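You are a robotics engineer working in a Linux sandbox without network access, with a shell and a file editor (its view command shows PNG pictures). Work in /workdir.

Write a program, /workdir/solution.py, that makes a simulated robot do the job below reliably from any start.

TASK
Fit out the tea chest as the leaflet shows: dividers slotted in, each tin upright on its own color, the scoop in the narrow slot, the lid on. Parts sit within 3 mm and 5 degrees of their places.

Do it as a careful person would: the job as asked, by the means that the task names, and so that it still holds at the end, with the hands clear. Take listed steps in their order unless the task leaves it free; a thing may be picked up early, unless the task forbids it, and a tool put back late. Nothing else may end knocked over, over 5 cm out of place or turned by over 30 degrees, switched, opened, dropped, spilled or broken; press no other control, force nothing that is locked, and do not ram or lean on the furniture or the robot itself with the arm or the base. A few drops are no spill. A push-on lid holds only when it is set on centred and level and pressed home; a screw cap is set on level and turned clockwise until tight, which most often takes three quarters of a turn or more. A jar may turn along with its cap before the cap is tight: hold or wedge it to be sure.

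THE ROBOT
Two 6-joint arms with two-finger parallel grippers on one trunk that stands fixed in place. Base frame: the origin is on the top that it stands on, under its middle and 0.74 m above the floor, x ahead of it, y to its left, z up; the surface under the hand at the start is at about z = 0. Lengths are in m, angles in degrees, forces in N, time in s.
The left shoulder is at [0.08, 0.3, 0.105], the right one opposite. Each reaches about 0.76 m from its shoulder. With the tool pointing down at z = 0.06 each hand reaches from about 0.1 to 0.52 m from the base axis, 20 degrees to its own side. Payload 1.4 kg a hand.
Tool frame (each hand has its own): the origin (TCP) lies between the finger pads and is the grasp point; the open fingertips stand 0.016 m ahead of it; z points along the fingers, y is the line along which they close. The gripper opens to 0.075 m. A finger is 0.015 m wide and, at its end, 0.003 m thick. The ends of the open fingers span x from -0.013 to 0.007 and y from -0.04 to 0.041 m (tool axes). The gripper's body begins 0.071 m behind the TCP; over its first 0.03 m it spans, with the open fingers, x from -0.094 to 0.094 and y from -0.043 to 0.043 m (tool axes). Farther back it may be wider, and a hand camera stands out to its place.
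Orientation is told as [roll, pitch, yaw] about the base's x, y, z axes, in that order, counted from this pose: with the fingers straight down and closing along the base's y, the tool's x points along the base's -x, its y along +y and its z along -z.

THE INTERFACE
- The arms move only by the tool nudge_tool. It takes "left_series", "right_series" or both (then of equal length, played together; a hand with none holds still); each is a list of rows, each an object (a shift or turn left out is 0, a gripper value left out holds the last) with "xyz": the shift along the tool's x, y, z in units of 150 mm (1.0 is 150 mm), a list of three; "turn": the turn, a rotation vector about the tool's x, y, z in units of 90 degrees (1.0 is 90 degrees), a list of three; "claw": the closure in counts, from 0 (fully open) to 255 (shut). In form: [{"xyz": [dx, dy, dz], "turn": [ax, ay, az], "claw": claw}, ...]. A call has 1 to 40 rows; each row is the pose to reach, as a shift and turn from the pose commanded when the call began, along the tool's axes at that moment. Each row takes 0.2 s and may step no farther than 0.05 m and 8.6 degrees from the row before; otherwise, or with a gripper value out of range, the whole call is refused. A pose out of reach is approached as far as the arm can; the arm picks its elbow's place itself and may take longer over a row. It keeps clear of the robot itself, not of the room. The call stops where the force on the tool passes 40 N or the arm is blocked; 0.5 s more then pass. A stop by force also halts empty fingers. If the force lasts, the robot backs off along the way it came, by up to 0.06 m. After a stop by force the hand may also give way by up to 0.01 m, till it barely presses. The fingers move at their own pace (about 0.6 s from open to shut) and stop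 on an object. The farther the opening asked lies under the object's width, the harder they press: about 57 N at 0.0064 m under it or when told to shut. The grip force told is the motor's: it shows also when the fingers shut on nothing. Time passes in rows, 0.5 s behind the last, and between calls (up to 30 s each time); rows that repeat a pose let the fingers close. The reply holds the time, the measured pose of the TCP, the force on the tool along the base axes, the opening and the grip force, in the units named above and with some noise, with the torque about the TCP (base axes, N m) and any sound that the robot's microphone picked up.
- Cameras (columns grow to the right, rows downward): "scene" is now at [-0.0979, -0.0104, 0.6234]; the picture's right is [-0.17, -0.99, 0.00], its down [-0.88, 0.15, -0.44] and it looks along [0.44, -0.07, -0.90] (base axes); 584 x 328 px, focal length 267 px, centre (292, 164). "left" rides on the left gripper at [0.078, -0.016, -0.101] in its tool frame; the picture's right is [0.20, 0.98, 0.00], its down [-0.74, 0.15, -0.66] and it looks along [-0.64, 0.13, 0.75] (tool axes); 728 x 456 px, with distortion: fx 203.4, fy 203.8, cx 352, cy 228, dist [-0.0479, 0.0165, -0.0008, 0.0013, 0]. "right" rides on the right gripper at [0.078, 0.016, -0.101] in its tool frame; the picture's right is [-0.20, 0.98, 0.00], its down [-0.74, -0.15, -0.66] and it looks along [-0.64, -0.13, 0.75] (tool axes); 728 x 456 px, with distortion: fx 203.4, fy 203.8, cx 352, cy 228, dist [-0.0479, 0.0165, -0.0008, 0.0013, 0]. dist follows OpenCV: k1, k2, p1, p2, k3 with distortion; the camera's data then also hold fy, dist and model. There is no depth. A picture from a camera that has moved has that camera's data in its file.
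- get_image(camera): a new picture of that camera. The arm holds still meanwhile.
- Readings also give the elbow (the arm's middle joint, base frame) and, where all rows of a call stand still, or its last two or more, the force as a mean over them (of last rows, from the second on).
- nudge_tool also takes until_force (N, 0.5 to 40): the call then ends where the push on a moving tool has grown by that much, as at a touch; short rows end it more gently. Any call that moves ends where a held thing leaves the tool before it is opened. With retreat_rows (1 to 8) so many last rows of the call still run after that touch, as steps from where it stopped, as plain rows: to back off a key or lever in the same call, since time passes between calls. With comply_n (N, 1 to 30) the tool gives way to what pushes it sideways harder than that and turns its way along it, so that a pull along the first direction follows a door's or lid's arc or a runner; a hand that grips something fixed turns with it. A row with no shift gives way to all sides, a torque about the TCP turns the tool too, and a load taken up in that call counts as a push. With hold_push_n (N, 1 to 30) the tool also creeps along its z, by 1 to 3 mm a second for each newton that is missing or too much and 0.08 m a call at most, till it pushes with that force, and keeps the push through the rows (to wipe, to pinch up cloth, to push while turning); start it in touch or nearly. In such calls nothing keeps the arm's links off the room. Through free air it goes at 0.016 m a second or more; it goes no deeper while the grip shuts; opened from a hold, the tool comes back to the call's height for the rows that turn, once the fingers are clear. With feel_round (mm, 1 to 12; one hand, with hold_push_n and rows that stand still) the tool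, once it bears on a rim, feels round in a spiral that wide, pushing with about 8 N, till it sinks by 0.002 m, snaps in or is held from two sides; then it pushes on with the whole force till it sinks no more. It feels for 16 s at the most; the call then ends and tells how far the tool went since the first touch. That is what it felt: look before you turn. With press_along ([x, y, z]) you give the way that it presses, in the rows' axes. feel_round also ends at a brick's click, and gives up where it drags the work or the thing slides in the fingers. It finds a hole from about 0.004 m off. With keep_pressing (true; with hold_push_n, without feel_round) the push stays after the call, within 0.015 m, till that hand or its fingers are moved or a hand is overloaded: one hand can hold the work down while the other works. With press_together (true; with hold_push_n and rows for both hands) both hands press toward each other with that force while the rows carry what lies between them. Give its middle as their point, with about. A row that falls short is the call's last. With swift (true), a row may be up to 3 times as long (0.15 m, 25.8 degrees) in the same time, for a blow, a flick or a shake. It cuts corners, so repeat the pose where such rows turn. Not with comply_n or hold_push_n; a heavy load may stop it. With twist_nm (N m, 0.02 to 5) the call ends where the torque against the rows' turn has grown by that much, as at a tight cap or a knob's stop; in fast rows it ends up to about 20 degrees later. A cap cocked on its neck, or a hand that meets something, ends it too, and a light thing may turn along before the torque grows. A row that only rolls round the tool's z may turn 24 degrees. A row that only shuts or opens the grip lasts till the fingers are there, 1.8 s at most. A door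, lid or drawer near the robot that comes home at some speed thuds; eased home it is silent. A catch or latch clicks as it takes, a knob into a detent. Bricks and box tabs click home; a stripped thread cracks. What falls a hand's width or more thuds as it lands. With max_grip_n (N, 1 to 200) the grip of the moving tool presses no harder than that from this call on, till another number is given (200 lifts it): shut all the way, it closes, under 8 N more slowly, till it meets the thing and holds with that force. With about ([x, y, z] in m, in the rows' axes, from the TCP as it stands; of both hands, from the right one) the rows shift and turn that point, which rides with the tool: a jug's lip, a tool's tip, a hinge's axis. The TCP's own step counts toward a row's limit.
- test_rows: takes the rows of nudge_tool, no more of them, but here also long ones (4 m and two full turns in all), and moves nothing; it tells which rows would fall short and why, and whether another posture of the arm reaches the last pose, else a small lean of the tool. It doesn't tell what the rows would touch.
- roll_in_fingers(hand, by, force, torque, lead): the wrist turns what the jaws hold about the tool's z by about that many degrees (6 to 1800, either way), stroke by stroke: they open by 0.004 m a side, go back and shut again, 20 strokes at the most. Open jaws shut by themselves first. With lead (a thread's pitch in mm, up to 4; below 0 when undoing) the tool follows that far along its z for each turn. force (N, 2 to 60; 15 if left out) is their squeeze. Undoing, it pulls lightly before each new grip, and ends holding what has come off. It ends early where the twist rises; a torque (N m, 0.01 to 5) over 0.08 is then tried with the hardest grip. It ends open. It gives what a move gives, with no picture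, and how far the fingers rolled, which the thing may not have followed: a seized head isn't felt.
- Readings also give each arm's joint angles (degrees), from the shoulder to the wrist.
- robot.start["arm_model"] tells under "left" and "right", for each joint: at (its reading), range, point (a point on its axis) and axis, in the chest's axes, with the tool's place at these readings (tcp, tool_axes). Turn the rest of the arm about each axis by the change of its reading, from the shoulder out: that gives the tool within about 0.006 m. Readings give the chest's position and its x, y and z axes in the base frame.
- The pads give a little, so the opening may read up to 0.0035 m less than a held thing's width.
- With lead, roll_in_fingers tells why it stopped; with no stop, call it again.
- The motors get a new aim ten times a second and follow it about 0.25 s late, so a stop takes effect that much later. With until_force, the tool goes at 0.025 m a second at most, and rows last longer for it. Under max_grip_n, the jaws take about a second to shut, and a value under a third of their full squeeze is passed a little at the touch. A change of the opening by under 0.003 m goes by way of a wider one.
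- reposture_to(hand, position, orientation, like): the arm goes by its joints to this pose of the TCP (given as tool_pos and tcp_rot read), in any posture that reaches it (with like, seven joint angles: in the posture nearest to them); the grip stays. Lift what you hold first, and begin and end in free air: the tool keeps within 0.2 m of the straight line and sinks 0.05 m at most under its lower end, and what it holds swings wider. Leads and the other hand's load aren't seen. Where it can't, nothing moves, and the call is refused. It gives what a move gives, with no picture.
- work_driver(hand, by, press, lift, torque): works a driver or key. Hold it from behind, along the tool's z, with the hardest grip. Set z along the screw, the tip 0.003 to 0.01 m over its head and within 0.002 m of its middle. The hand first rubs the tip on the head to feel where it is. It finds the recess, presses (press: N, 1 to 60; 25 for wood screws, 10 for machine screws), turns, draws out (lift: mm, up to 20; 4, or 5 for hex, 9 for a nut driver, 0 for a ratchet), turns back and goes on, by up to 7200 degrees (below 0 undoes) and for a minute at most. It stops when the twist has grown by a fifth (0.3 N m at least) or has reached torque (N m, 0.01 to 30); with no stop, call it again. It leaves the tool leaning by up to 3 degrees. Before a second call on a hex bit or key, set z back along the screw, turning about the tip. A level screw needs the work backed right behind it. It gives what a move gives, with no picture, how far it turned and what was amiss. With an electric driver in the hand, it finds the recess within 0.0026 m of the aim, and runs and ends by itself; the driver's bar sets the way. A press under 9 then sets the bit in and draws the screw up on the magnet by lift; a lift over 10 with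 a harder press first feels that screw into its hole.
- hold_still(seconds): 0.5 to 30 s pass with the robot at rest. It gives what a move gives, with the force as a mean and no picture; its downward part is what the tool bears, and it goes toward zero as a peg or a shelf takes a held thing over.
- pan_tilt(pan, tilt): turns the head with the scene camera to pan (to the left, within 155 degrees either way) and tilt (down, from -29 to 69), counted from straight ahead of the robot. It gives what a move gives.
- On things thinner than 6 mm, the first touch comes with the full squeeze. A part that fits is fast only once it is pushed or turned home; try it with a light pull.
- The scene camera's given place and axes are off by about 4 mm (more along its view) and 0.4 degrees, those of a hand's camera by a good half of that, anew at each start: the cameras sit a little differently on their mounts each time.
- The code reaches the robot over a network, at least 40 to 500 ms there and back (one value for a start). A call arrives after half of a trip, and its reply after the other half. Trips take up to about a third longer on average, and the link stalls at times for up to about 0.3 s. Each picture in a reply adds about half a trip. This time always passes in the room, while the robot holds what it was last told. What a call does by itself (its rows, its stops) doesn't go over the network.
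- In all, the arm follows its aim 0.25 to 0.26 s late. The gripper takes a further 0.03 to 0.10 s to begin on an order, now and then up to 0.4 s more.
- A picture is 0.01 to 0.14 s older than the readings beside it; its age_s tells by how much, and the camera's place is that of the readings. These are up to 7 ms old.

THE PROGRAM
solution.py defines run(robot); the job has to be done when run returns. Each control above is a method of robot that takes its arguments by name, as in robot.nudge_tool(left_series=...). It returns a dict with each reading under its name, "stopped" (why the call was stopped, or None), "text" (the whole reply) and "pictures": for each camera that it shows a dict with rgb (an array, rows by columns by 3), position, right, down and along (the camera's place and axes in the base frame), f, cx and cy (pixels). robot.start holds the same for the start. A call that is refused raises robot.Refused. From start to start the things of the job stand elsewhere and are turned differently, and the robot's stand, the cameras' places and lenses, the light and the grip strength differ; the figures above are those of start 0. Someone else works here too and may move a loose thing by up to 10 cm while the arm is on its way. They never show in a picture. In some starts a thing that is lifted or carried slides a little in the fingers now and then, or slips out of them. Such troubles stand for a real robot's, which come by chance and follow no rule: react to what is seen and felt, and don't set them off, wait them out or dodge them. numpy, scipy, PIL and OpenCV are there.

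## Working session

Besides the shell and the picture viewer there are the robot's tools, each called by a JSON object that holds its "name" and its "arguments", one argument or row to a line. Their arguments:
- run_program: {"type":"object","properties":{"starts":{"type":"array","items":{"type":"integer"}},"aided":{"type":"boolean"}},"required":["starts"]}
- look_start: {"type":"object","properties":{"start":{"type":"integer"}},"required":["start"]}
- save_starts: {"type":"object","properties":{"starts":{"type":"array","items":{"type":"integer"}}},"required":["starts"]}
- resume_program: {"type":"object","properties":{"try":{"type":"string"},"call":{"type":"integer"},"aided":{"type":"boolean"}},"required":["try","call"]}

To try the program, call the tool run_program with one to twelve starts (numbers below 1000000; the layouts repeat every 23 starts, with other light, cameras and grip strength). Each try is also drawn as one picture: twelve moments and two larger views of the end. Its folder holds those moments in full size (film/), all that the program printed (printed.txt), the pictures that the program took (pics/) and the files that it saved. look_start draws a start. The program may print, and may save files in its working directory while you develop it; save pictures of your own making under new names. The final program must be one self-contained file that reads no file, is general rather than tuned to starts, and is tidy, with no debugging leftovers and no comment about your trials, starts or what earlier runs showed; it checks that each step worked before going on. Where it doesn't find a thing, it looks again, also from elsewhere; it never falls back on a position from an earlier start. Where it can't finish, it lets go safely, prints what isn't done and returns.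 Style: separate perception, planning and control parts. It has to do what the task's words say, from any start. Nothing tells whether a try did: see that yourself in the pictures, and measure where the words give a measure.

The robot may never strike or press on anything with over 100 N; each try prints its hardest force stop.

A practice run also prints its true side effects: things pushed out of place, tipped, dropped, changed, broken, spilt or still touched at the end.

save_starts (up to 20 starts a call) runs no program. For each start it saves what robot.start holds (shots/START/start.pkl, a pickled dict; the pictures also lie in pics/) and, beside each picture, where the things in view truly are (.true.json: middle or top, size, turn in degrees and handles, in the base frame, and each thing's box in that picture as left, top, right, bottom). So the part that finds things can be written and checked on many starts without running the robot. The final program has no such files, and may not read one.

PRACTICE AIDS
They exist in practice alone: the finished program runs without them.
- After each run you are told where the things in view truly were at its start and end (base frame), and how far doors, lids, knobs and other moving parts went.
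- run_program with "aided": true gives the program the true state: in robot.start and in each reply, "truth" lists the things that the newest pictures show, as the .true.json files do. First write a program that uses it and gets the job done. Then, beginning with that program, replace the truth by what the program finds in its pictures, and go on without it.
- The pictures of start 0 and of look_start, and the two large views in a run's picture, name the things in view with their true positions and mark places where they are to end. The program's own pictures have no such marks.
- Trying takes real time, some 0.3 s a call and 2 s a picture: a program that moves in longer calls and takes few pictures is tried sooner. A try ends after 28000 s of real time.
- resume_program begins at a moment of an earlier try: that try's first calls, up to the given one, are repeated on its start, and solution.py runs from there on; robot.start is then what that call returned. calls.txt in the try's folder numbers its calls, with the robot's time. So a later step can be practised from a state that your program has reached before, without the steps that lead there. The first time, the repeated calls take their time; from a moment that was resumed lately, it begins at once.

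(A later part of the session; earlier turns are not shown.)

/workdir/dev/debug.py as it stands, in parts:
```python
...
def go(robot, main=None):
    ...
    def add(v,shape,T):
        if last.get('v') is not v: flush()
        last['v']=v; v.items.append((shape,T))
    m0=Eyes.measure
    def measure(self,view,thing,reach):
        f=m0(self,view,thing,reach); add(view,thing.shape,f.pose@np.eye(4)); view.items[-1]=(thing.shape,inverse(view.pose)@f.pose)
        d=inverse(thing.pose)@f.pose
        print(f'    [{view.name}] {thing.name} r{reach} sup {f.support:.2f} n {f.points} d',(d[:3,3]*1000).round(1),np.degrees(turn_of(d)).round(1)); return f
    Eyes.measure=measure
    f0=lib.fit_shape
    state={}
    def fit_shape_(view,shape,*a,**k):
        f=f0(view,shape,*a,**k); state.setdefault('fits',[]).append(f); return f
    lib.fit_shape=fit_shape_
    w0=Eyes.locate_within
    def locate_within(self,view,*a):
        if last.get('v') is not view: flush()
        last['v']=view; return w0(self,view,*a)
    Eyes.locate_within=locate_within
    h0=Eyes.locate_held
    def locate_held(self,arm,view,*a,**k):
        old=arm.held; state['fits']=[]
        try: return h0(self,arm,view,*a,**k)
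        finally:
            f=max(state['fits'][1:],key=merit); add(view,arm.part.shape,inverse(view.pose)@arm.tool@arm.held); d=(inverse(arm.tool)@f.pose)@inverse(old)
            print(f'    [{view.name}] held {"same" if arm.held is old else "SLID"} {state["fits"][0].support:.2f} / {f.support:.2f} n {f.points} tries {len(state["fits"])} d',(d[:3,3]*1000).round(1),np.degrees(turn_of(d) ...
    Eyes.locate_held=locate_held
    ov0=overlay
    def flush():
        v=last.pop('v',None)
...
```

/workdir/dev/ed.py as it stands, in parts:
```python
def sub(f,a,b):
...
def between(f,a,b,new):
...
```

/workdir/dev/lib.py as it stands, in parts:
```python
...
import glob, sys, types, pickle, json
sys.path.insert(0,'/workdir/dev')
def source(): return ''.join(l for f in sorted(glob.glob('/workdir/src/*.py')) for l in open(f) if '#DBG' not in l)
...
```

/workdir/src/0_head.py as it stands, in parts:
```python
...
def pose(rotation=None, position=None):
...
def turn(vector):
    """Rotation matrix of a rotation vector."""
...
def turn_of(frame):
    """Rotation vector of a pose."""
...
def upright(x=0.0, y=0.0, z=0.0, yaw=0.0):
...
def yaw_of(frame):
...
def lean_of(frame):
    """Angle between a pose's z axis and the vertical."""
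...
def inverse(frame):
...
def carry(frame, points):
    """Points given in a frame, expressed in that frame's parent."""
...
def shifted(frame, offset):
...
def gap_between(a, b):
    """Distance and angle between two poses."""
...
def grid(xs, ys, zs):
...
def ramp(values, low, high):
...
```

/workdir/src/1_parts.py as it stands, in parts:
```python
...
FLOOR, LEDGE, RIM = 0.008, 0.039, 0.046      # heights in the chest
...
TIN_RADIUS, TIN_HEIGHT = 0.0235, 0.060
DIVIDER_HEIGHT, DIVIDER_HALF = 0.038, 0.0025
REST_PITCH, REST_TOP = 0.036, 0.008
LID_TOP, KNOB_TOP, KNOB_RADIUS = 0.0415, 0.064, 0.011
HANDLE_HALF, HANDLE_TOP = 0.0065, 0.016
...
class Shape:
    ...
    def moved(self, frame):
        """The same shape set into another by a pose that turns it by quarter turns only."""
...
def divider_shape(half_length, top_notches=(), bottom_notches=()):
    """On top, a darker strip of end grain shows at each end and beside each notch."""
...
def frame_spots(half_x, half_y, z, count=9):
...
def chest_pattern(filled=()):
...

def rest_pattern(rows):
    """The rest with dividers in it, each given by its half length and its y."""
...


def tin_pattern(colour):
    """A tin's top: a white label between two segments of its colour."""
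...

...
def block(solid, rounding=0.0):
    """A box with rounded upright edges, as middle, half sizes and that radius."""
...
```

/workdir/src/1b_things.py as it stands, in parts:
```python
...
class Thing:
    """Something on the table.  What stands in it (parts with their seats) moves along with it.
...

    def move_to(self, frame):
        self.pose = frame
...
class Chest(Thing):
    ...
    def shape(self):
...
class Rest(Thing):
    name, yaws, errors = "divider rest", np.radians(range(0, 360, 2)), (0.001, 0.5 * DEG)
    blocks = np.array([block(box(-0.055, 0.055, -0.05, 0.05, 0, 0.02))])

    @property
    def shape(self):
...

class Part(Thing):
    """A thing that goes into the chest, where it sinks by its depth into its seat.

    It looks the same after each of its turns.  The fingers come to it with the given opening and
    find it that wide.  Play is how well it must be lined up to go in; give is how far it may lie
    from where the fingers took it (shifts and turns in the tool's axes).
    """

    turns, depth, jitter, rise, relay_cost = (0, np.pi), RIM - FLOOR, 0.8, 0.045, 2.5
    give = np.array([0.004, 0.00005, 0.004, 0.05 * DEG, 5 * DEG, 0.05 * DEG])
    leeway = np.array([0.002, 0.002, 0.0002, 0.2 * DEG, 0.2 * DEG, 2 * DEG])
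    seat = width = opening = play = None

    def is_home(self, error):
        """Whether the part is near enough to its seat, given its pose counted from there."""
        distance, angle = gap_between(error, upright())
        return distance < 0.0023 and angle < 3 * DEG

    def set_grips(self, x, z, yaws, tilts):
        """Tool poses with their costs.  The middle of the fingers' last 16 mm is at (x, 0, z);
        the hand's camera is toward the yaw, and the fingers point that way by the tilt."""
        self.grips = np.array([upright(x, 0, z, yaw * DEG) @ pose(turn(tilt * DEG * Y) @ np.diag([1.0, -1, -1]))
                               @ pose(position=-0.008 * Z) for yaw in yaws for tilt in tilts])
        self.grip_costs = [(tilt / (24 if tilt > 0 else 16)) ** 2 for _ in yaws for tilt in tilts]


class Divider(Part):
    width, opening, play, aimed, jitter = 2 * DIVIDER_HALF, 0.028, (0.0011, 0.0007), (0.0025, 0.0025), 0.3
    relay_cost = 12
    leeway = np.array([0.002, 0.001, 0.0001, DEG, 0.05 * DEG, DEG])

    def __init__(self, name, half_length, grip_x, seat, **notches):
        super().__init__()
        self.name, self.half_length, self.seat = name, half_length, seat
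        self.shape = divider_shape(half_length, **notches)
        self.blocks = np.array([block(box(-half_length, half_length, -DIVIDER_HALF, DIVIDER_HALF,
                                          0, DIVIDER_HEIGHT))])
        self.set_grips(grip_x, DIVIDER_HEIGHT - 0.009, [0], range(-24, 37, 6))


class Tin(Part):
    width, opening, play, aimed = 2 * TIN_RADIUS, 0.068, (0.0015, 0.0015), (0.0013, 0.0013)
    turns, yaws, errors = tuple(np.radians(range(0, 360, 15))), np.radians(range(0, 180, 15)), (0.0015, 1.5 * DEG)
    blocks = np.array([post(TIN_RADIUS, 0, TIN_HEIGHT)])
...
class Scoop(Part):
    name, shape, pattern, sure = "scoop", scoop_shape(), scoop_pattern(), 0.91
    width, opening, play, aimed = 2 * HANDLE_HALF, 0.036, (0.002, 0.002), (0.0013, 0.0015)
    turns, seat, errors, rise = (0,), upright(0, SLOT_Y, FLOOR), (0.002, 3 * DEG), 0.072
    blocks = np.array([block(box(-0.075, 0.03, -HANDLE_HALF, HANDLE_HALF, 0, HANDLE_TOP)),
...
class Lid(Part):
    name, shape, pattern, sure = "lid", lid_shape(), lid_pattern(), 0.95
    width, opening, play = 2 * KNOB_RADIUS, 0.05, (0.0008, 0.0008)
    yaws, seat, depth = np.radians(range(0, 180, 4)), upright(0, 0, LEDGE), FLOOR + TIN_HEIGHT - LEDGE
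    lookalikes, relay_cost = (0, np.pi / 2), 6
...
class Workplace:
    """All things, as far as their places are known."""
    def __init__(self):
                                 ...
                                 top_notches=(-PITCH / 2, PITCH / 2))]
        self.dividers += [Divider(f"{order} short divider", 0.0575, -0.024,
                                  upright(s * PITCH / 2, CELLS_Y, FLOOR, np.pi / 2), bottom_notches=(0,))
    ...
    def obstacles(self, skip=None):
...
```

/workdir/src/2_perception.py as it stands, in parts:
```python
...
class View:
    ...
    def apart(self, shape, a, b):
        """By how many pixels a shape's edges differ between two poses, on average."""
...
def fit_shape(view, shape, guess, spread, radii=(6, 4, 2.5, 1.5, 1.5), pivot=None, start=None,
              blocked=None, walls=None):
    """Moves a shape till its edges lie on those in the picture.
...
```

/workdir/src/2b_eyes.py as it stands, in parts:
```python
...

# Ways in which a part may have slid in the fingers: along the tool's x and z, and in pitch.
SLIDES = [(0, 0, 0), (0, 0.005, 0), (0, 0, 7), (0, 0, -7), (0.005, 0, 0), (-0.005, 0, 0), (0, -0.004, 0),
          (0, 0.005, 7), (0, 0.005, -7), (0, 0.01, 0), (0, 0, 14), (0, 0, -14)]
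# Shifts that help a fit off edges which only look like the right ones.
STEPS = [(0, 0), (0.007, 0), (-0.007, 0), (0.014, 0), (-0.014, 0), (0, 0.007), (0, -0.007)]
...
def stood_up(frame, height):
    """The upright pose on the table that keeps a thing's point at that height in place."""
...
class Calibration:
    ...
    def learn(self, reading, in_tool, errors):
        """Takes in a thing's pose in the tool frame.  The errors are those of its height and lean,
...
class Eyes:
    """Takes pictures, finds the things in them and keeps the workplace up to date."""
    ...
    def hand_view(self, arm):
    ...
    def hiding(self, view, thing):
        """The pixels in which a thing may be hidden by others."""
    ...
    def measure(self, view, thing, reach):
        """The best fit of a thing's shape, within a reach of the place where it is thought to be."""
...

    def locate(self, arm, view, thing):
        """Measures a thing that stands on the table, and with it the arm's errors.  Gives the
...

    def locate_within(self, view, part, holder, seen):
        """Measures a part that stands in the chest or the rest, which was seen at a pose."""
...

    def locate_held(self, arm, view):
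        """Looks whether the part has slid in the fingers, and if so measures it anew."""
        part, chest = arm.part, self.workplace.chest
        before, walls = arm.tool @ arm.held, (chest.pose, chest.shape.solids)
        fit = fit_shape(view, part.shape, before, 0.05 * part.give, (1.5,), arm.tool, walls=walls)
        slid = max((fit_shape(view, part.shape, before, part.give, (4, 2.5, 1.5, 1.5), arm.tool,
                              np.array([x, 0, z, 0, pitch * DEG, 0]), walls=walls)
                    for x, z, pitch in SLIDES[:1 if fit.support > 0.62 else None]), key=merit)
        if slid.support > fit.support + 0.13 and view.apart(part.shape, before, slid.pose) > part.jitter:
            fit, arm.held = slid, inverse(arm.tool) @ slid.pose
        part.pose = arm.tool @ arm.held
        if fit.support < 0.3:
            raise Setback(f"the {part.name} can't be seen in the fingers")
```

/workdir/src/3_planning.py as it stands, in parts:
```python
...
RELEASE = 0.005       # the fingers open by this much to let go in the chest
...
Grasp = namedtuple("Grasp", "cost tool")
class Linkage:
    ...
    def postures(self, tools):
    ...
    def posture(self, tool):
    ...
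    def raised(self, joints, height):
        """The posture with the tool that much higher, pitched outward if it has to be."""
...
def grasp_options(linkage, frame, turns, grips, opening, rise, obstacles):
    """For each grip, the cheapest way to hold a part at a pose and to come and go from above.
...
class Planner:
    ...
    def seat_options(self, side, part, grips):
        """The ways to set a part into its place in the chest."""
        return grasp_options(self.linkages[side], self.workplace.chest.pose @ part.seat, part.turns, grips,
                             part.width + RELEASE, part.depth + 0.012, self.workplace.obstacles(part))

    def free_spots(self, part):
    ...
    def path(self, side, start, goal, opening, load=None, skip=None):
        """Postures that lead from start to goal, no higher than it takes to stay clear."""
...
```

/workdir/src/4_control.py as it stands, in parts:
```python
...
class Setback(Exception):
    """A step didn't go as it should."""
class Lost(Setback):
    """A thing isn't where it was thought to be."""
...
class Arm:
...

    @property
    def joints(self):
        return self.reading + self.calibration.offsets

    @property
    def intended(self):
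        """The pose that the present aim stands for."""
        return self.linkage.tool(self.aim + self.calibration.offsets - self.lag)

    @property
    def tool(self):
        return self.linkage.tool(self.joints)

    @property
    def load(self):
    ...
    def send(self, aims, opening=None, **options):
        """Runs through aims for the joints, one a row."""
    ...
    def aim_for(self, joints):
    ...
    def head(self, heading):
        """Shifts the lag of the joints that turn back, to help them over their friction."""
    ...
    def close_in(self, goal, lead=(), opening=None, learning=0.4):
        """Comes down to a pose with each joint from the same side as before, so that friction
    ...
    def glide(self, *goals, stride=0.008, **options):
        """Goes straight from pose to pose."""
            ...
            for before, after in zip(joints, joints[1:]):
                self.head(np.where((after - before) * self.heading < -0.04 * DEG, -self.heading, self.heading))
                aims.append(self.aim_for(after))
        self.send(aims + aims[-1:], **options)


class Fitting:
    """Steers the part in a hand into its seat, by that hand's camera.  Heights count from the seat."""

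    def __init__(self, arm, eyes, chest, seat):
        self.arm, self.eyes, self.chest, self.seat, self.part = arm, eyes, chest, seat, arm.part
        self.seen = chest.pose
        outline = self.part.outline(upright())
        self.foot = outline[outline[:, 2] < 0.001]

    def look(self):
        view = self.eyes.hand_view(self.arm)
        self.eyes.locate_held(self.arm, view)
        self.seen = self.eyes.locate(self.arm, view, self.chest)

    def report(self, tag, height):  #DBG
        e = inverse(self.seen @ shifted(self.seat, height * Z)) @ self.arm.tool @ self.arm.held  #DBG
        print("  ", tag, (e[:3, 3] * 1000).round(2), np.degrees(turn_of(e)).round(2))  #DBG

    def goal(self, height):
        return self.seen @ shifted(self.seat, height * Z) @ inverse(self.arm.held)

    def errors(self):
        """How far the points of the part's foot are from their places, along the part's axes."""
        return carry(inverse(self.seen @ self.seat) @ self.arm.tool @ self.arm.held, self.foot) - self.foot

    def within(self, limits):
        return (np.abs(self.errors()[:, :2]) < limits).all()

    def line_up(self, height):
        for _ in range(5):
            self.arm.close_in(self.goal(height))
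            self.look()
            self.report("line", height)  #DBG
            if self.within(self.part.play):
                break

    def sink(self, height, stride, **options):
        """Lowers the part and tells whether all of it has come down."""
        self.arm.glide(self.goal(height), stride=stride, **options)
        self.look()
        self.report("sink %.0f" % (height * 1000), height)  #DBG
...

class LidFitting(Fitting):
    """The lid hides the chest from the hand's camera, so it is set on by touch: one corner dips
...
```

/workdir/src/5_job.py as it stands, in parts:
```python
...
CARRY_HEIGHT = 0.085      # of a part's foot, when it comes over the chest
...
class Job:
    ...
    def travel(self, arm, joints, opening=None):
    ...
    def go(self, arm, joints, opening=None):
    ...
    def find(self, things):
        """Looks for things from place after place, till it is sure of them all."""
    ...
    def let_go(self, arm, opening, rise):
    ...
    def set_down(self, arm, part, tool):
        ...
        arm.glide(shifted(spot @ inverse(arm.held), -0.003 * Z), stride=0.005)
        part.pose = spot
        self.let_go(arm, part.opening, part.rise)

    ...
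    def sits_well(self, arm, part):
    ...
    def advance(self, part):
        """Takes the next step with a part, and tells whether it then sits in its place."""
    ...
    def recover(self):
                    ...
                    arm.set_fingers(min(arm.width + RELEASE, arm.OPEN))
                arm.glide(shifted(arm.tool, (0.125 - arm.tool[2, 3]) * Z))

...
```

View /workdir/view/a.png

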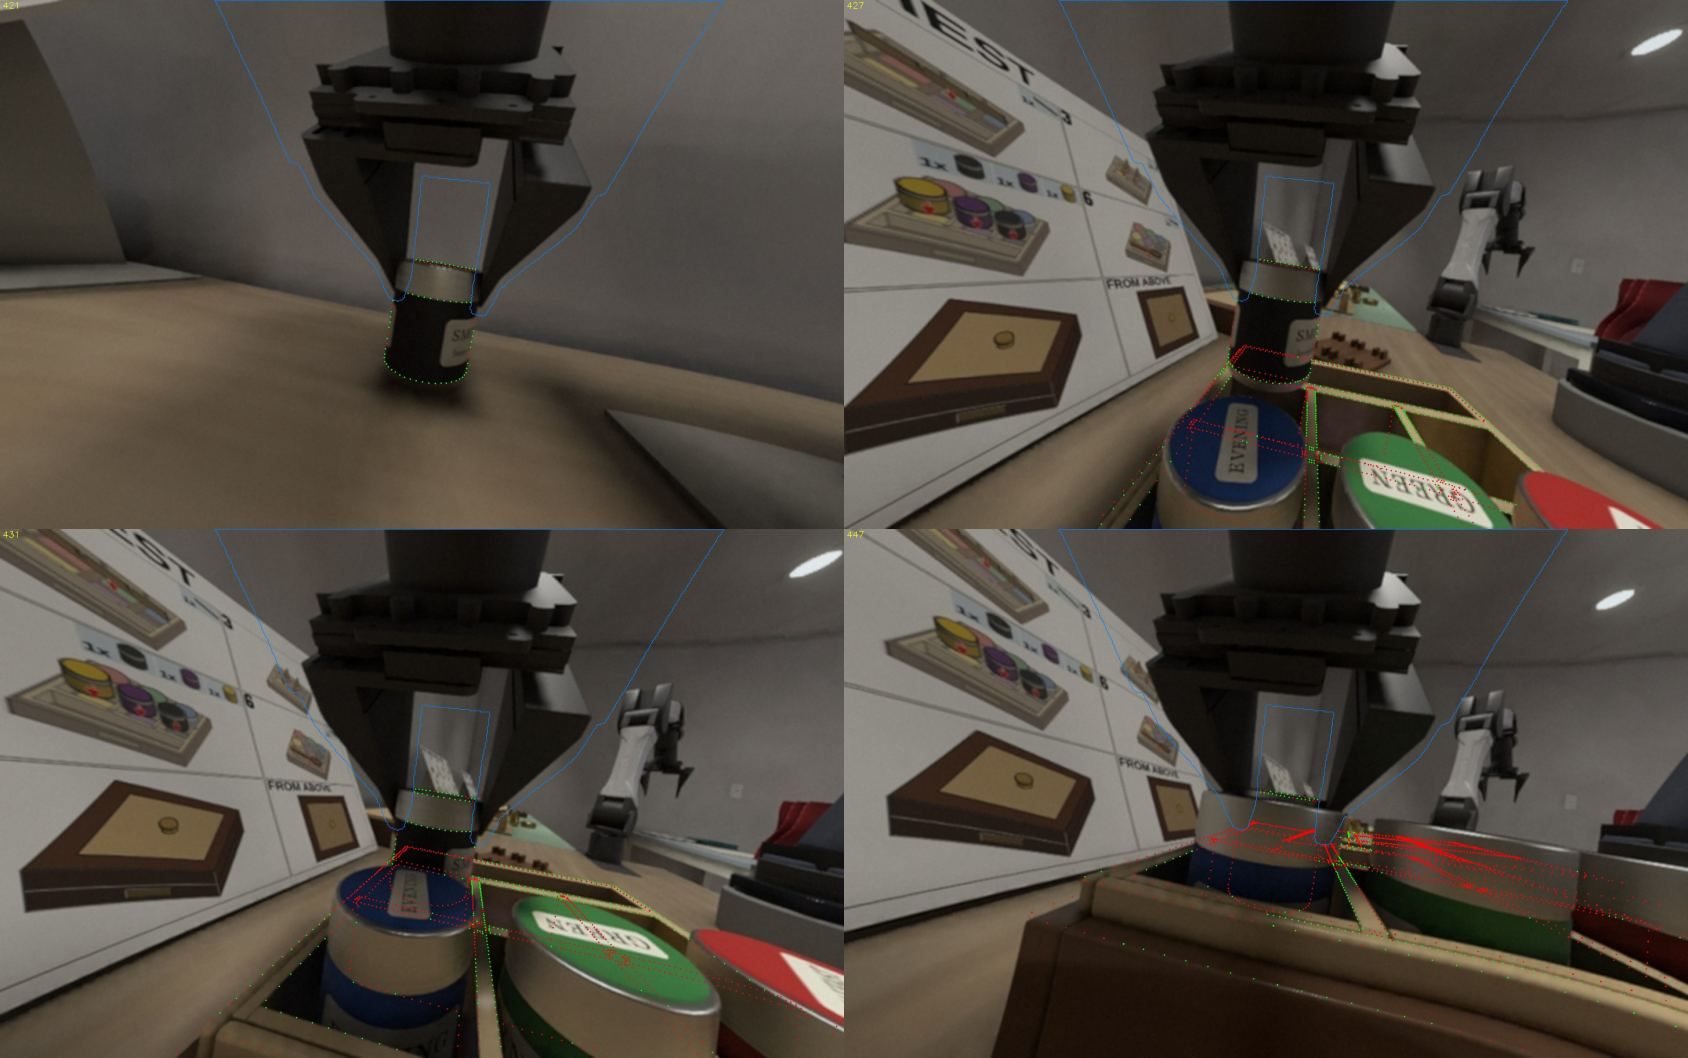

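```bash
cd /workdir; cp -r src /tmp/src_bak3
cat > /tmp/e1.py <<'EOF'
import sys; sys.path.insert(0,'/workdir/dev')
from ed import *
# ---- things
sub('1b_things.py','''    @property
    def pattern(self):
        return chest_pattern(self.filled)
''','''    @property
    def walls(self):
        """The boxes that hide what goes into it."""
        tins = [part.shape.moved(part.seat).solids for part in self.contents if isinstance(part, Tin)]
        return np.vstack([self.shape.solids, *tins])

    @property
    def pattern(self):
        return chest_pattern(self.filled)

    @property
    def sure(self):
        return Thing.sure - 0.04 * len(self.filled)
''')
sub('1b_things.py','''    blocks = np.array([block(box(-0.055, 0.055, -0.05, 0.05, 0, 0.02))])
''','''    blocks = np.array([block(box(-0.055, 0.055, -0.05, 0.05, 0, REST_TOP))]
                      + [block(box(s * 0.032, s * 0.05, -0.045, 0.045, 0, 0.02)) for s in (-1, 1)])
''')
between('1b_things.py','class Part(Thing):','class Tin(Part):','''class Part(Thing):
    """A thing that goes into the chest, where it sinks by its depth into its seat.

    It looks the same after each of its turns.  The fingers come to it with the given opening and
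    find it that wide.  Along its own x and y, play is how well it must be lined up to go in, sway
    is how far it weaves to find its way, and aimed is how near to its seat it is let go.
    Give is how far it may slide in the fingers (shifts and turns in the tool's axes), and leeway
    how far it may lie from its seat (in its own axes).
    """

    turns, depth, jitter, rise, relay_cost = (0, np.pi), RIM - FLOOR, 0.8, 0.045, 2.5
    give = np.array([0.004, 0.00005, 0.004, 0.05 * DEG, 5 * DEG, 0.05 * DEG])
    leeway = np.array([0.002, 0.002, 0.0002, 0.2 * DEG, 0.2 * DEG, 2 * DEG])
    seat = width = opening = play = sway = aimed = None

    def is_home(self, error):
        """Whether the part is near enough to its seat, given its pose counted from there."""
        distance, angle = gap_between(error, upright())
        return distance < 0.0023 and angle < 3 * DEG

    def set_grips(self, x, z, yaws, tilts):
        """Tool poses with their costs.  The middle of the fingers' last 16 mm is at (x, 0, z);
        the hand's camera is toward the yaw, and the hand leans that way by the tilt."""
        self.grips = np.array([upright(x, 0, z, yaw * DEG) @ pose(turn(tilt * DEG * Y) @ np.diag([1.0, -1, -1]))
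                               @ pose(position=-0.008 * Z) for yaw in yaws for tilt in tilts])
        self.grip_costs = [(tilt / (24 if tilt > 0 else 16)) ** 2 for _ in yaws for tilt in tilts]


class Divider(Part):
    width, opening, jitter, relay_cost = 2 * DIVIDER_HALF, 0.028, 0.3, 12
    play, sway, aimed = (0.0015, 0.0015), (0.003, 0.006), (0.0025, 0.0025)
    leeway = np.array([0.002, 0.001, 0.0001, DEG, 0.05 * DEG, DEG])

    def __init__(self, name, half_length, grip_x, seat, **notches):
        super().__init__()
        self.name, self.half_length, self.seat = name, half_length, seat
        self.shape, self.pattern = divider_shape(half_length, **notches), divider_pattern([(half_length, 0)], 0)
        self.blocks = np.array([block(box(-half_length, half_length, -DIVIDER_HALF, DIVIDER_HALF,
                                          0, DIVIDER_HEIGHT))])
        self.set_grips(grip_x, DIVIDER_HEIGHT - 0.016, [0], range(-24, 37, 6))


''')
sub('1b_things.py','''    width, opening, play, aimed = 2 * TIN_RADIUS, 0.068, (0.0015, 0.0015), (0.0013, 0.0013)
''','''    width, opening = 2 * TIN_RADIUS, 0.068
    play, sway, aimed = (0.0015, 0.0015), (0.002, 0.002), (0.0012, 0.0012)
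''')
sub('1b_things.py','''    width, opening, play, aimed = 2 * HANDLE_HALF, 0.036, (0.002, 0.002), (0.0013, 0.0015)
''','''    width, opening = 2 * HANDLE_HALF, 0.036
    play, sway, aimed = (0.002, 0.002), (0, 0), (0.0012, 0.0015)
''')
sub('1b_things.py','''    width, opening, play = 2 * KNOB_RADIUS, 0.05, (0.0008, 0.0008)
''','''    width, opening = 2 * KNOB_RADIUS, 0.05
''')
sub('1b_things.py','0.0575, -0.024,','0.0575, -0.02,')
between('1_parts.py','def rest_pattern(rows):','def tin_pattern','''def divider_pattern(rows, foot):
    """Dividers that stand side by side at a height, each given by its half length and its y."""
    top = foot + DIVIDER_HEIGHT
    tops = np.vstack([grid(np.arange(0.004 - half, half, 0.009), [y], [top]) for half, y in rows])
    ends = np.vstack([grid([-half - 0.014, -half - 0.007, half + 0.007, half + 0.014], [y], [top])
                      for half, y in rows])
    return [("bright", 1.3, tops), ("bright", -1.0, np.vstack([tops + 0.008 * Y, tops - 0.008 * Y])),
            ("bright", -0.3, ends), ("maple", 0.2, tops)]


def rest_pattern(rows):
    plate = grid(np.linspace(-0.048, 0.048, 6), [-0.046, -0.018, 0.018, 0.046], [REST_TOP])
    if rows:
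        return divider_pattern(rows, REST_TOP) + [("walnut", 0.3, plate)]
    return [("walnut", 1.0, plate), ("walnut", -1.0, frame_spots(0.064, 0.059, REST_TOP))]


''')
# ---- eyes
between('2b_eyes.py','    def locate_held(self, arm, view):',None,'''    def locate_held(self, arm, view):
        """Looks whether the part has swung between the pads or slid along them, and if so
        measures it anew.  It takes clearer signs to believe in a slide."""
        part, chest = arm.part, self.workplace.chest
        before, pads = arm.tool @ arm.held, arm.tool @ pose(position=0.006 * Z)
        walls = None if chest.pose is None else (chest.pose, chest.walls)

        def best_fit(give, starts):
            return max((fit_shape(view, part.shape, before, give, (4, 2.5, 1.5, 1.5), pads,
                                  np.array([x, 0, z, 0, pitch * DEG, 0]), walls=walls)
                        for x, z, pitch in starts), key=merit)

        fit = fit_shape(view, part.shape, before, 0.05 * part.give, (1.5,), pads, walls=walls)
        tries = 1 if fit.support > 0.62 else None
        options = [(best_fit(part.give * [0.08, 1, 0.08, 1, 1, 1], SWINGS[:tries]), 0.08),
                   (best_fit(part.give, SLIDES[:tries]), 0.15)]
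        print(f"    [{view.name}] held {fit.support:.2f}", *[f"| {o.support:.2f} n {o.points} {((inverse(pads) @ o.pose @ inverse(before) @ pads)[:3, 3] * 1000).round(1)} {np.degrees(turn_of(inverse(pads) @ o.pose @ inverse(before) @ pads)).round(1)}" for o, _ in options])  #DBG
        for option, gain in options:
            if option.support > fit.support + gain and view.apart(part.shape, fit.pose, option.pose) > part.jitter:
                fit, arm.held = option, inverse(arm.tool) @ option.pose
                print("     MOVED", gain)  #DBG
        part.pose = arm.tool @ arm.held
        return fit.support > 0.3
''')
sub('2b_eyes.py','''# Ways in which a part may have slid in the fingers: along the tool's x and z, and in pitch.
''','''# Ways in which a part may have moved in the fingers: along the tool's x and z, and in pitch.
SWINGS = [(0, 0, pitch) for pitch in (0, 3, -3, 7, -7, 12, -12)]
''')
between('2b_eyes.py','    def locate(self, arm, view, thing):','    def locate_within','''    def locate(self, arm, view, thing, reaches=(0, 0.04, 0.13)):
        """Measures a thing that stands on the table, and with it the arm's errors.  Gives the
        thing's pose as seen, which is exact with respect to the hand."""
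        fit = Fit(thing.pose, 0, 0)
        for reach in reaches:
            fit = max(fit, self.measure(view, thing, reach), key=merit)
            distance, angle = gap_between(fit.pose, thing.pose)
            if fit.support > (0.6 if distance < 0.003 else 0.7):
                break
        enough = 0.45 if distance < 0.005 and angle < 10 * DEG else 0.58
        if fit.support < enough or fit.points < 20 or lean_of(fit.pose) > 9 * DEG:
            raise Lost(thing)
        in_tool = inverse(arm.tool) @ fit.pose
        arm.calibration.learn(arm.reading, in_tool, thing.errors)
        view.pose = arm.tool @ self.mounts[arm.side]
        if arm.part is not None:
            arm.part.pose = arm.tool @ arm.held
        seen = arm.tool @ in_tool
        thing.move_to(stood_up(seen, thing.top))
        if isinstance(thing, (Tin, Scoop, Divider)):      # too small to tell their own distance well
            thing.pose = seen = fit_shape(view, thing.shape, thing.pose, STANDING,
                                          blocked=self.hiding(view, thing)).pose
            e = inverse(seen) @ arm.tool @ in_tool  #DBG
            print("      free vs standing", (e[:3, 3] * 1000).round(1), np.degrees(turn_of(e)).round(1))  #DBG
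        return seen

''')
sub('2b_eyes.py','''# Shifts that help a fit''','''# How far a thing may be from its supposed pose if it stands on the table.
STANDING = [0.004, 0.004, 0.0001, 0.05 * DEG, 0.05 * DEG, 2 * DEG]
# Shifts that help a fit''')
sub('1b_things.py','''    def move_to(self, frame):''','''    @property
    def top(self):
        return (self.blocks[:, 2] + self.blocks[:, 5]).max()

    def move_to(self, frame):''')
# ---- planning
sub('3_planning.py','''        """The ways to set a part into its place in the chest."""
        return grasp_options(self.linkages[side], self.workplace.chest.pose @ part.seat, part.turns, grips,
                             part.width + RELEASE, part.depth + 0.012, self.workplace.obstacles(part))
''','''        """The ways to set a part into its place in the chest.  A hand that leans far has a poor view."""
        options = grasp_options(self.linkages[side], self.workplace.chest.pose @ part.seat, part.turns, grips,
                                part.width + RELEASE, part.depth + 0.012, self.workplace.obstacles(part))
        return [Grasp(cost + 6 * ramp(-np.arcsin(tool[2, 0]), 16 * DEG, 36 * DEG), tool) for cost, tool in options]
''')
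# ---- control
sub('4_control.py','''                self.head(np.where((after - before) * self.heading < -0.04 * DEG, -self.heading, self.heading))
''','''                self.head(np.where(np.abs(after - before) > 0.04 * DEG, np.sign(after - before), self.heading))
''')
sub('4_control.py','''        self.send(aims + aims[-1:], **options)
''','''        self.send(aims + aims[-1:], **options)

    def shake(self, goals):
        """Runs through poses that go to and fro, which leaves the joints without a lag."""
        self.lag, self.heading = np.zeros(6), np.zeros(6)
        self.send(self.aim_for(self.linkage.postures(np.array(goals))))

    def rise(self, height):
        """Goes straight up, as far as the wrist lets it."""
        self.glide(self.linkage.tool(self.linkage.raised(self.joints, height)))
''')
between('4_control.py','class Fitting:','class LidFitting','''class Fitting:
    """Steers the part in a hand into its seat, by that hand's camera.  Heights count from the seat."""

    def __init__(self, arm, eyes, chest, seat):
        self.arm, self.eyes, self.chest, self.seat, self.part = arm, eyes, chest, seat, arm.part
        self.seen = chest.pose
        outline = self.part.outline(upright())
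        self.foot = outline[outline[:, 2] < 0.001]

    def look(self):
        view = self.eyes.hand_view(self.arm)
        if not self.eyes.locate_held(self.arm, view):
            raise Setback(f"the {self.part.name} can't be seen in the fingers")
        self.seen = self.eyes.locate(self.arm, view, self.chest)

    def glance(self):
        """Looks while the part is in the chest.  What is hidden then is taken to be as it was."""
        view = self.eyes.hand_view(self.arm)
        self.eyes.locate_held(self.arm, view)
        try:
            self.seen = self.eyes.locate(self.arm, view, self.chest, (0, 0.01))
        except Lost:
            self.seen = self.chest.pose
            print("   blind")  #DBG

    def report(self, tag, height):  #DBG
        e = inverse(self.seen @ shifted(self.seat, height * Z)) @ self.arm.tool @ self.arm.held  #DBG
        print("  ", tag, (e[:3, 3] * 1000).round(2), np.degrees(turn_of(e)).round(2), "top", round((self.errors()[:, 2].max() - height) * 1000, 1), "chest", (self.chest.pose[:2, 3] * 1000).round(1), round(yaw_of(self.chest.pose) / DEG, 1))  #DBG

    def goal(self, height, x=0.0, y=0.0):
        return self.seen @ self.seat @ upright(x, y, height) @ inverse(self.arm.held)

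    def errors(self):
        """How far the points of the part's foot are from their places, along the part's axes."""
        return carry(inverse(self.seen @ self.seat) @ self.arm.tool @ self.arm.held, self.foot) - self.foot

    def within(self, limits):
        return (np.abs(self.errors()[:, :2]) < limits).all()

    def has_sunk(self, height):
        self.glance()
        self.report("sink %.0f" % (height * 1000), height)  #DBG
        return self.errors()[:, 2].max() < height + 0.004

    def line_up(self, height):
        for _ in range(5):
            self.arm.close_in(self.goal(height))
            self.look()
            self.report("line", height)  #DBG
            if self.within(self.part.play):
                break

    def weave_in(self, mouth):
        """The joints stick and slip by more than the play of a groove.  So the part weaves as it
        comes down on the mouth, touches lightly, and drops in as it passes."""
        shares = np.linspace(0, 1, 57)[1:]
        sways = np.sin(2 * np.pi * np.outer(shares, [3, 4.5])) * ramp(shares, 0.98, 0.72)[:, None] * self.part.sway
        heights = mouth + np.interp(shares, [0, 0.08, 0.75, 0.96], [0.004, 0.001, -0.004, -0.008])
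        self.arm.shake([self.goal(height, *sway) for height, sway in zip(heights, sways)])
        return self.has_sunk(mouth - 0.008)

    def sink(self, height):
        self.arm.glide(self.goal(height), stride=0.004, until_force=20)
        return self.has_sunk(height)

    def centre(self, height):
        """Shifts the part to the middle of its seat, just above the floor."""
        for _ in range(4):
            if self.within(self.part.aimed):
                break
            error = (self.errors().mean(0) - height * Z) * [0.8, 0.8, 0.5]
            self.arm.glide(shifted(self.arm.intended, -(self.seen @ self.seat)[:3, :3] @ error), stride=0.002)
            self.glance()
            self.report("centre", height)  #DBG

    def set_home(self):
        self.arm.glide(shifted(self.arm.intended, -(self.errors()[:, 2].mean() + 0.001) * Z), stride=0.002)

    def lift_out(self):
        """Levels the part where it is, so that it can't jam, and draws it out."""
        self.arm.glide(self.goal(self.errors()[:, 2].max()), self.goal(self.part.depth + 0.016), stride=0.004)
        self.look()

    def insert(self):
        depth = self.part.depth
        self.arm.close_in(self.goal(depth + 0.022))
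        self.look()
        for _ in range(5):
            self.line_up(depth + 0.006)
            if self.weave_in(depth) and self.sink(depth - 0.025) and self.sink(0.003):
                self.centre(0.003)
                return self.set_home()
            self.lift_out()
        raise Setback(f"the {self.part.name} doesn't go in")


''')
sub('5_job.py','''                arm.glide(shifted(arm.tool, (0.125 - arm.tool[2, 3]) * Z))''','''                arm.rise(0.125 - arm.tool[2, 3])''')
sub('5_job.py','''        part.pose = spot
''','''        part.pose, part.relay_cost = spot, 2 * part.relay_cost
''')
EOF
python /tmp/e1.py && python - <<'EOF'
s=open('/workdir/dev/debug.py').read()
i=s.index("    def locate_held(self,arm,view,*a,**k):"); j=s.index("    Eyes.locate_held=locate_held")
s=s[:i]+'''    def locate_held(self,arm,view,*a,**k):
        try: return h0(self,arm,view,*a,**k)
        finally: add(view,arm.part.shape,inverse(view.pose)@arm.tool@arm.held)
'''+s[j:]
i=s.index("    f0=lib.fit_shape"); j=s.index("    w0=Eyes.locate_within"); s=s[:i]+s[j:]
open('/workdir/dev/debug.py','w').write(s)
EOF
cat > dev/x6.py <<'EOF'
from lib import *
def main(robot):
    J=Job(robot); w=J.workplace
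    J.find([w.chest,w.lid,w.rest])
    for part in w.dividers[:2]:
        print('==',part.name)
        for _ in range(4):
            try:
                if not any(a.part for a in J.arms.values()): J.advance(part)
            except Lost as e: print(e); e.thing.move_to(None)
        arm=next(a for a in J.arms.values() if a.part)
        tool=J.planner.seat_options(arm.side,part,inverse(arm.held)[None])[0].tool; seat=inverse(w.chest.pose)@tool@arm.held
        J.travel(arm,arm.linkage.raised(arm.linkage.posture(tool),CARRY_HEIGHT-seat[2,3]))
        F=Fitting(arm,J.eyes,w.chest,seat); F.look(); D=part.depth
        arm.close_in(F.goal(D+.022)); F.look()
        long=part is w.dividers[0]
        trials=[(0,0,0),(1.5,0,0),(-1.5,0,0),(0,1.5,0),(0,-1.5,0),(0,0,.6),(1,-1,-.5),(-1,1,0),(0,0,0)] if long else [(0,0,0),(1,0,0),(-1,0,0),(0,1,0),(0,-1,.7),(0,0,0)]
        for k,(dx,dy,yaw) in enumerate(trials):
            print('TRIAL',dx,dy,yaw)
            F.seat=seat@upright(dx*1e-3,dy*1e-3,0,yaw*DEG)
            arm.close_in(F.goal(D+.006)); F.look(); F.report('line',D+.006)
            ok=F.weave_in(D); F.seat=seat; print('   RESULT',ok)
            if ok and not long:
                ok=F.sink(D-.025); print('   SECOND',ok)
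                v=J.eyes.hand_view(arm); J.eyes.locate_within(v,w.dividers[0],w.chest,J.eyes.locate(arm,v,w.chest))
            if k<len(trials)-1: F.lift_out()
        if not ok: F.lift_out(); F.insert()
        F.sink(.003)
        if long: arm.glide(F.goal(.003,.006),stride=.002); F.glance(); F.report('pushed',.003)
        F.set_home(); w.chest.contents[part]=seat; w.chest.move_to(w.chest.pose); J.let_go(arm,part.opening,.05); J.sits_well(arm,part)
EOF
sed -i 's/x5/x6/g' solution.py; python -c "
import sys; sys.path.insert(0,'dev'); import lib, debug; w=lib.Workplace(); print(w.chest.top,w.lid.top,w.tins[0].top)"
```

```text
0.0456 0.064 0.06
```

{"name": "run_program", "arguments": {
  "starts": [46,55]
}}

```text
start 46: the program ran to its end; ended at 453 s after 192 calls; force stops 0; side effects: none; picture: runs/024_start46/film.png
truly, at the start (base frame, m): tea chest middle [0.235, -0.176, 0.023], turned 91.0 degrees; long divider middle [0.226, -0.417, 0.027], turned -87.0 degrees; short divider middle [0.19, -0.419, 0.027], turned -87.0 degrees; short divider middle [0.154, -0.421, 0.027], turned -87.0 degrees; red tea tin middle [0.317, -0.002, 0.03], turned -50.0 degrees; green tea tin middle [0.071, 0.092, 0.03], turned -37.0 degrees; blue tea tin middle [0.302, 0.17, 0.03], turned -17.0 degrees; yellow tea tin middle [0.427, 0.166, 0.03], turned 22.0 degrees; purple tea tin middle [0.067, -0.091, 0.03], turned 161.0 degrees; black tea tin middle [0.403, -0.082, 0.03], turned 121.0 degrees; tea scoop middle [0.215, 0.107, 0.009], turned 108.0 degrees; tea chest lid middle [0.37, -0.385, 0.032], turned -90.0 degrees; large tier middle [0.37, 0.37, 0.017], turned -90.0 degrees; small tier middle [0.205, 0.36, 0.017], turned -90.0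 degrees; leaflet middle [0.569, -0.13, 0.133], turned -90.0 degrees; medium tier middle [0.39, 0.535, 0.017], turned -90.0 degrees
truly, at the end (base frame, m): tea chest middle [0.235, -0.176, 0.023], turned 91.0 degrees; long divider middle [0.212, -0.176, 0.027], turned 91.0 degrees; short divider middle [0.212, -0.205, 0.027], turned 1.0 degrees; short divider middle [0.156, -0.421, 0.027], turned -88.0 degrees; red tea tin middle [0.317, -0.002, 0.03], turned -50.0 degrees; green tea tin middle [0.071, 0.092, 0.03], turned -37.0 degrees; blue tea tin middle [0.302, 0.17, 0.03], turned -17.0 degrees; yellow tea tin middle [0.427, 0.166, 0.03], turned 22.0 degrees; purple tea tin middle [0.067, -0.091, 0.03], turned 161.0 degrees; black tea tin middle [0.403, -0.082, 0.03], turned 121.0 degrees; tea scoop middle [0.215, 0.107, 0.009], turned 108.0 degrees; tea chest lid middle [0.37, -0.385, 0.032], turned -90.0 degrees; divider rest middle [0.192, -0.419, 0.01], turned -88.0 degrees; leaflet middle [0.569, -0.13, 0.133], turned -90.0 degrees

start 55: the program ran to its end; ended at 170 s after 46 calls; force stops 0; side effects: none; picture: runs/024_start55/film.png
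truly, at the start (base frame, m): tea chest middle [0.254, 0.184, 0.023], turned 11.0 degrees; long divider middle [0.303, -0.063, 0.027], turned -118.0 degrees; short divider middle [0.271, -0.046, 0.027], turned -118.0 degrees; short divider middle [0.24, -0.028, 0.027], turned -118.0 degrees; red tea tin middle [0.185, 0.375, 0.03], turned -148.0 degrees; green tea tin middle [0.378, 0.426, 0.03], turned 89.0 degrees; blue tea tin middle [0.451, 0.54, 0.03], turned -3.0 degrees; yellow tea tin middle [0.271, 0.398, 0.03], turned -16.0 degrees; purple tea tin middle [0.221, 0.562, 0.03], turned 143.0 degrees; black tea tin middle [0.629, 0.542, 0.03], turned -104.0 degrees; tea scoop middle [0.103, 0.463, 0.009], turned -19.0 degrees; tea chest lid middle [0.463, -0.097, 0.032], turned -4.0 degrees; candelabra arm middle [0.349, -0.416, 0.051], turned 0.0 degrees; candelabra arm middle [0.349, -0.463, 0.051], turned 0.0 degrees; small tier middle [0.255, 0.71, 0.017], turned -90.0 degrees; candelabra arm middle [0.349, -0.51, 0.051], turned 0.0 degrees
truly, at the end (base frame, m): tea chest middle [0.254, 0.184, 0.023], turned 11.0 degrees; long divider middle [0.303, -0.063, 0.027], turned -118.0 degrees; short divider middle [0.271, -0.046, 0.027], turned -118.0 degrees; short divider middle [0.24, -0.028, 0.027], turned -118.0 degrees; red tea tin middle [0.185, 0.375, 0.03], turned -148.0 degrees; green tea tin middle [0.378, 0.426, 0.03], turned 89.0 degrees; blue tea tin middle [0.451, 0.54, 0.03], turned -3.0 degrees; yellow tea tin middle [0.271, 0.398, 0.03], turned -16.0 degrees; purple tea tin middle [0.221, 0.562, 0.03], turned 143.0 degrees; black tea tin middle [0.629, 0.542, 0.03], turned -104.0 degrees; tea scoop middle [0.103, 0.463, 0.009], turned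 -19.0 degrees; tea chest lid middle [0.463, -0.097, 0.032], turned -4.0 degrees; divider rest middle [0.271, -0.046, 0.01], turned -118.0 degrees; leaflet middle [0.534, 0.235, 0.133], turned -87.0 degrees; candelabra arm middle [0.349, -0.416, 0.051], turned 0.0 degrees; candelabra arm middle [0.349, -0.463, 0.051], turned 0.0 degrees
```

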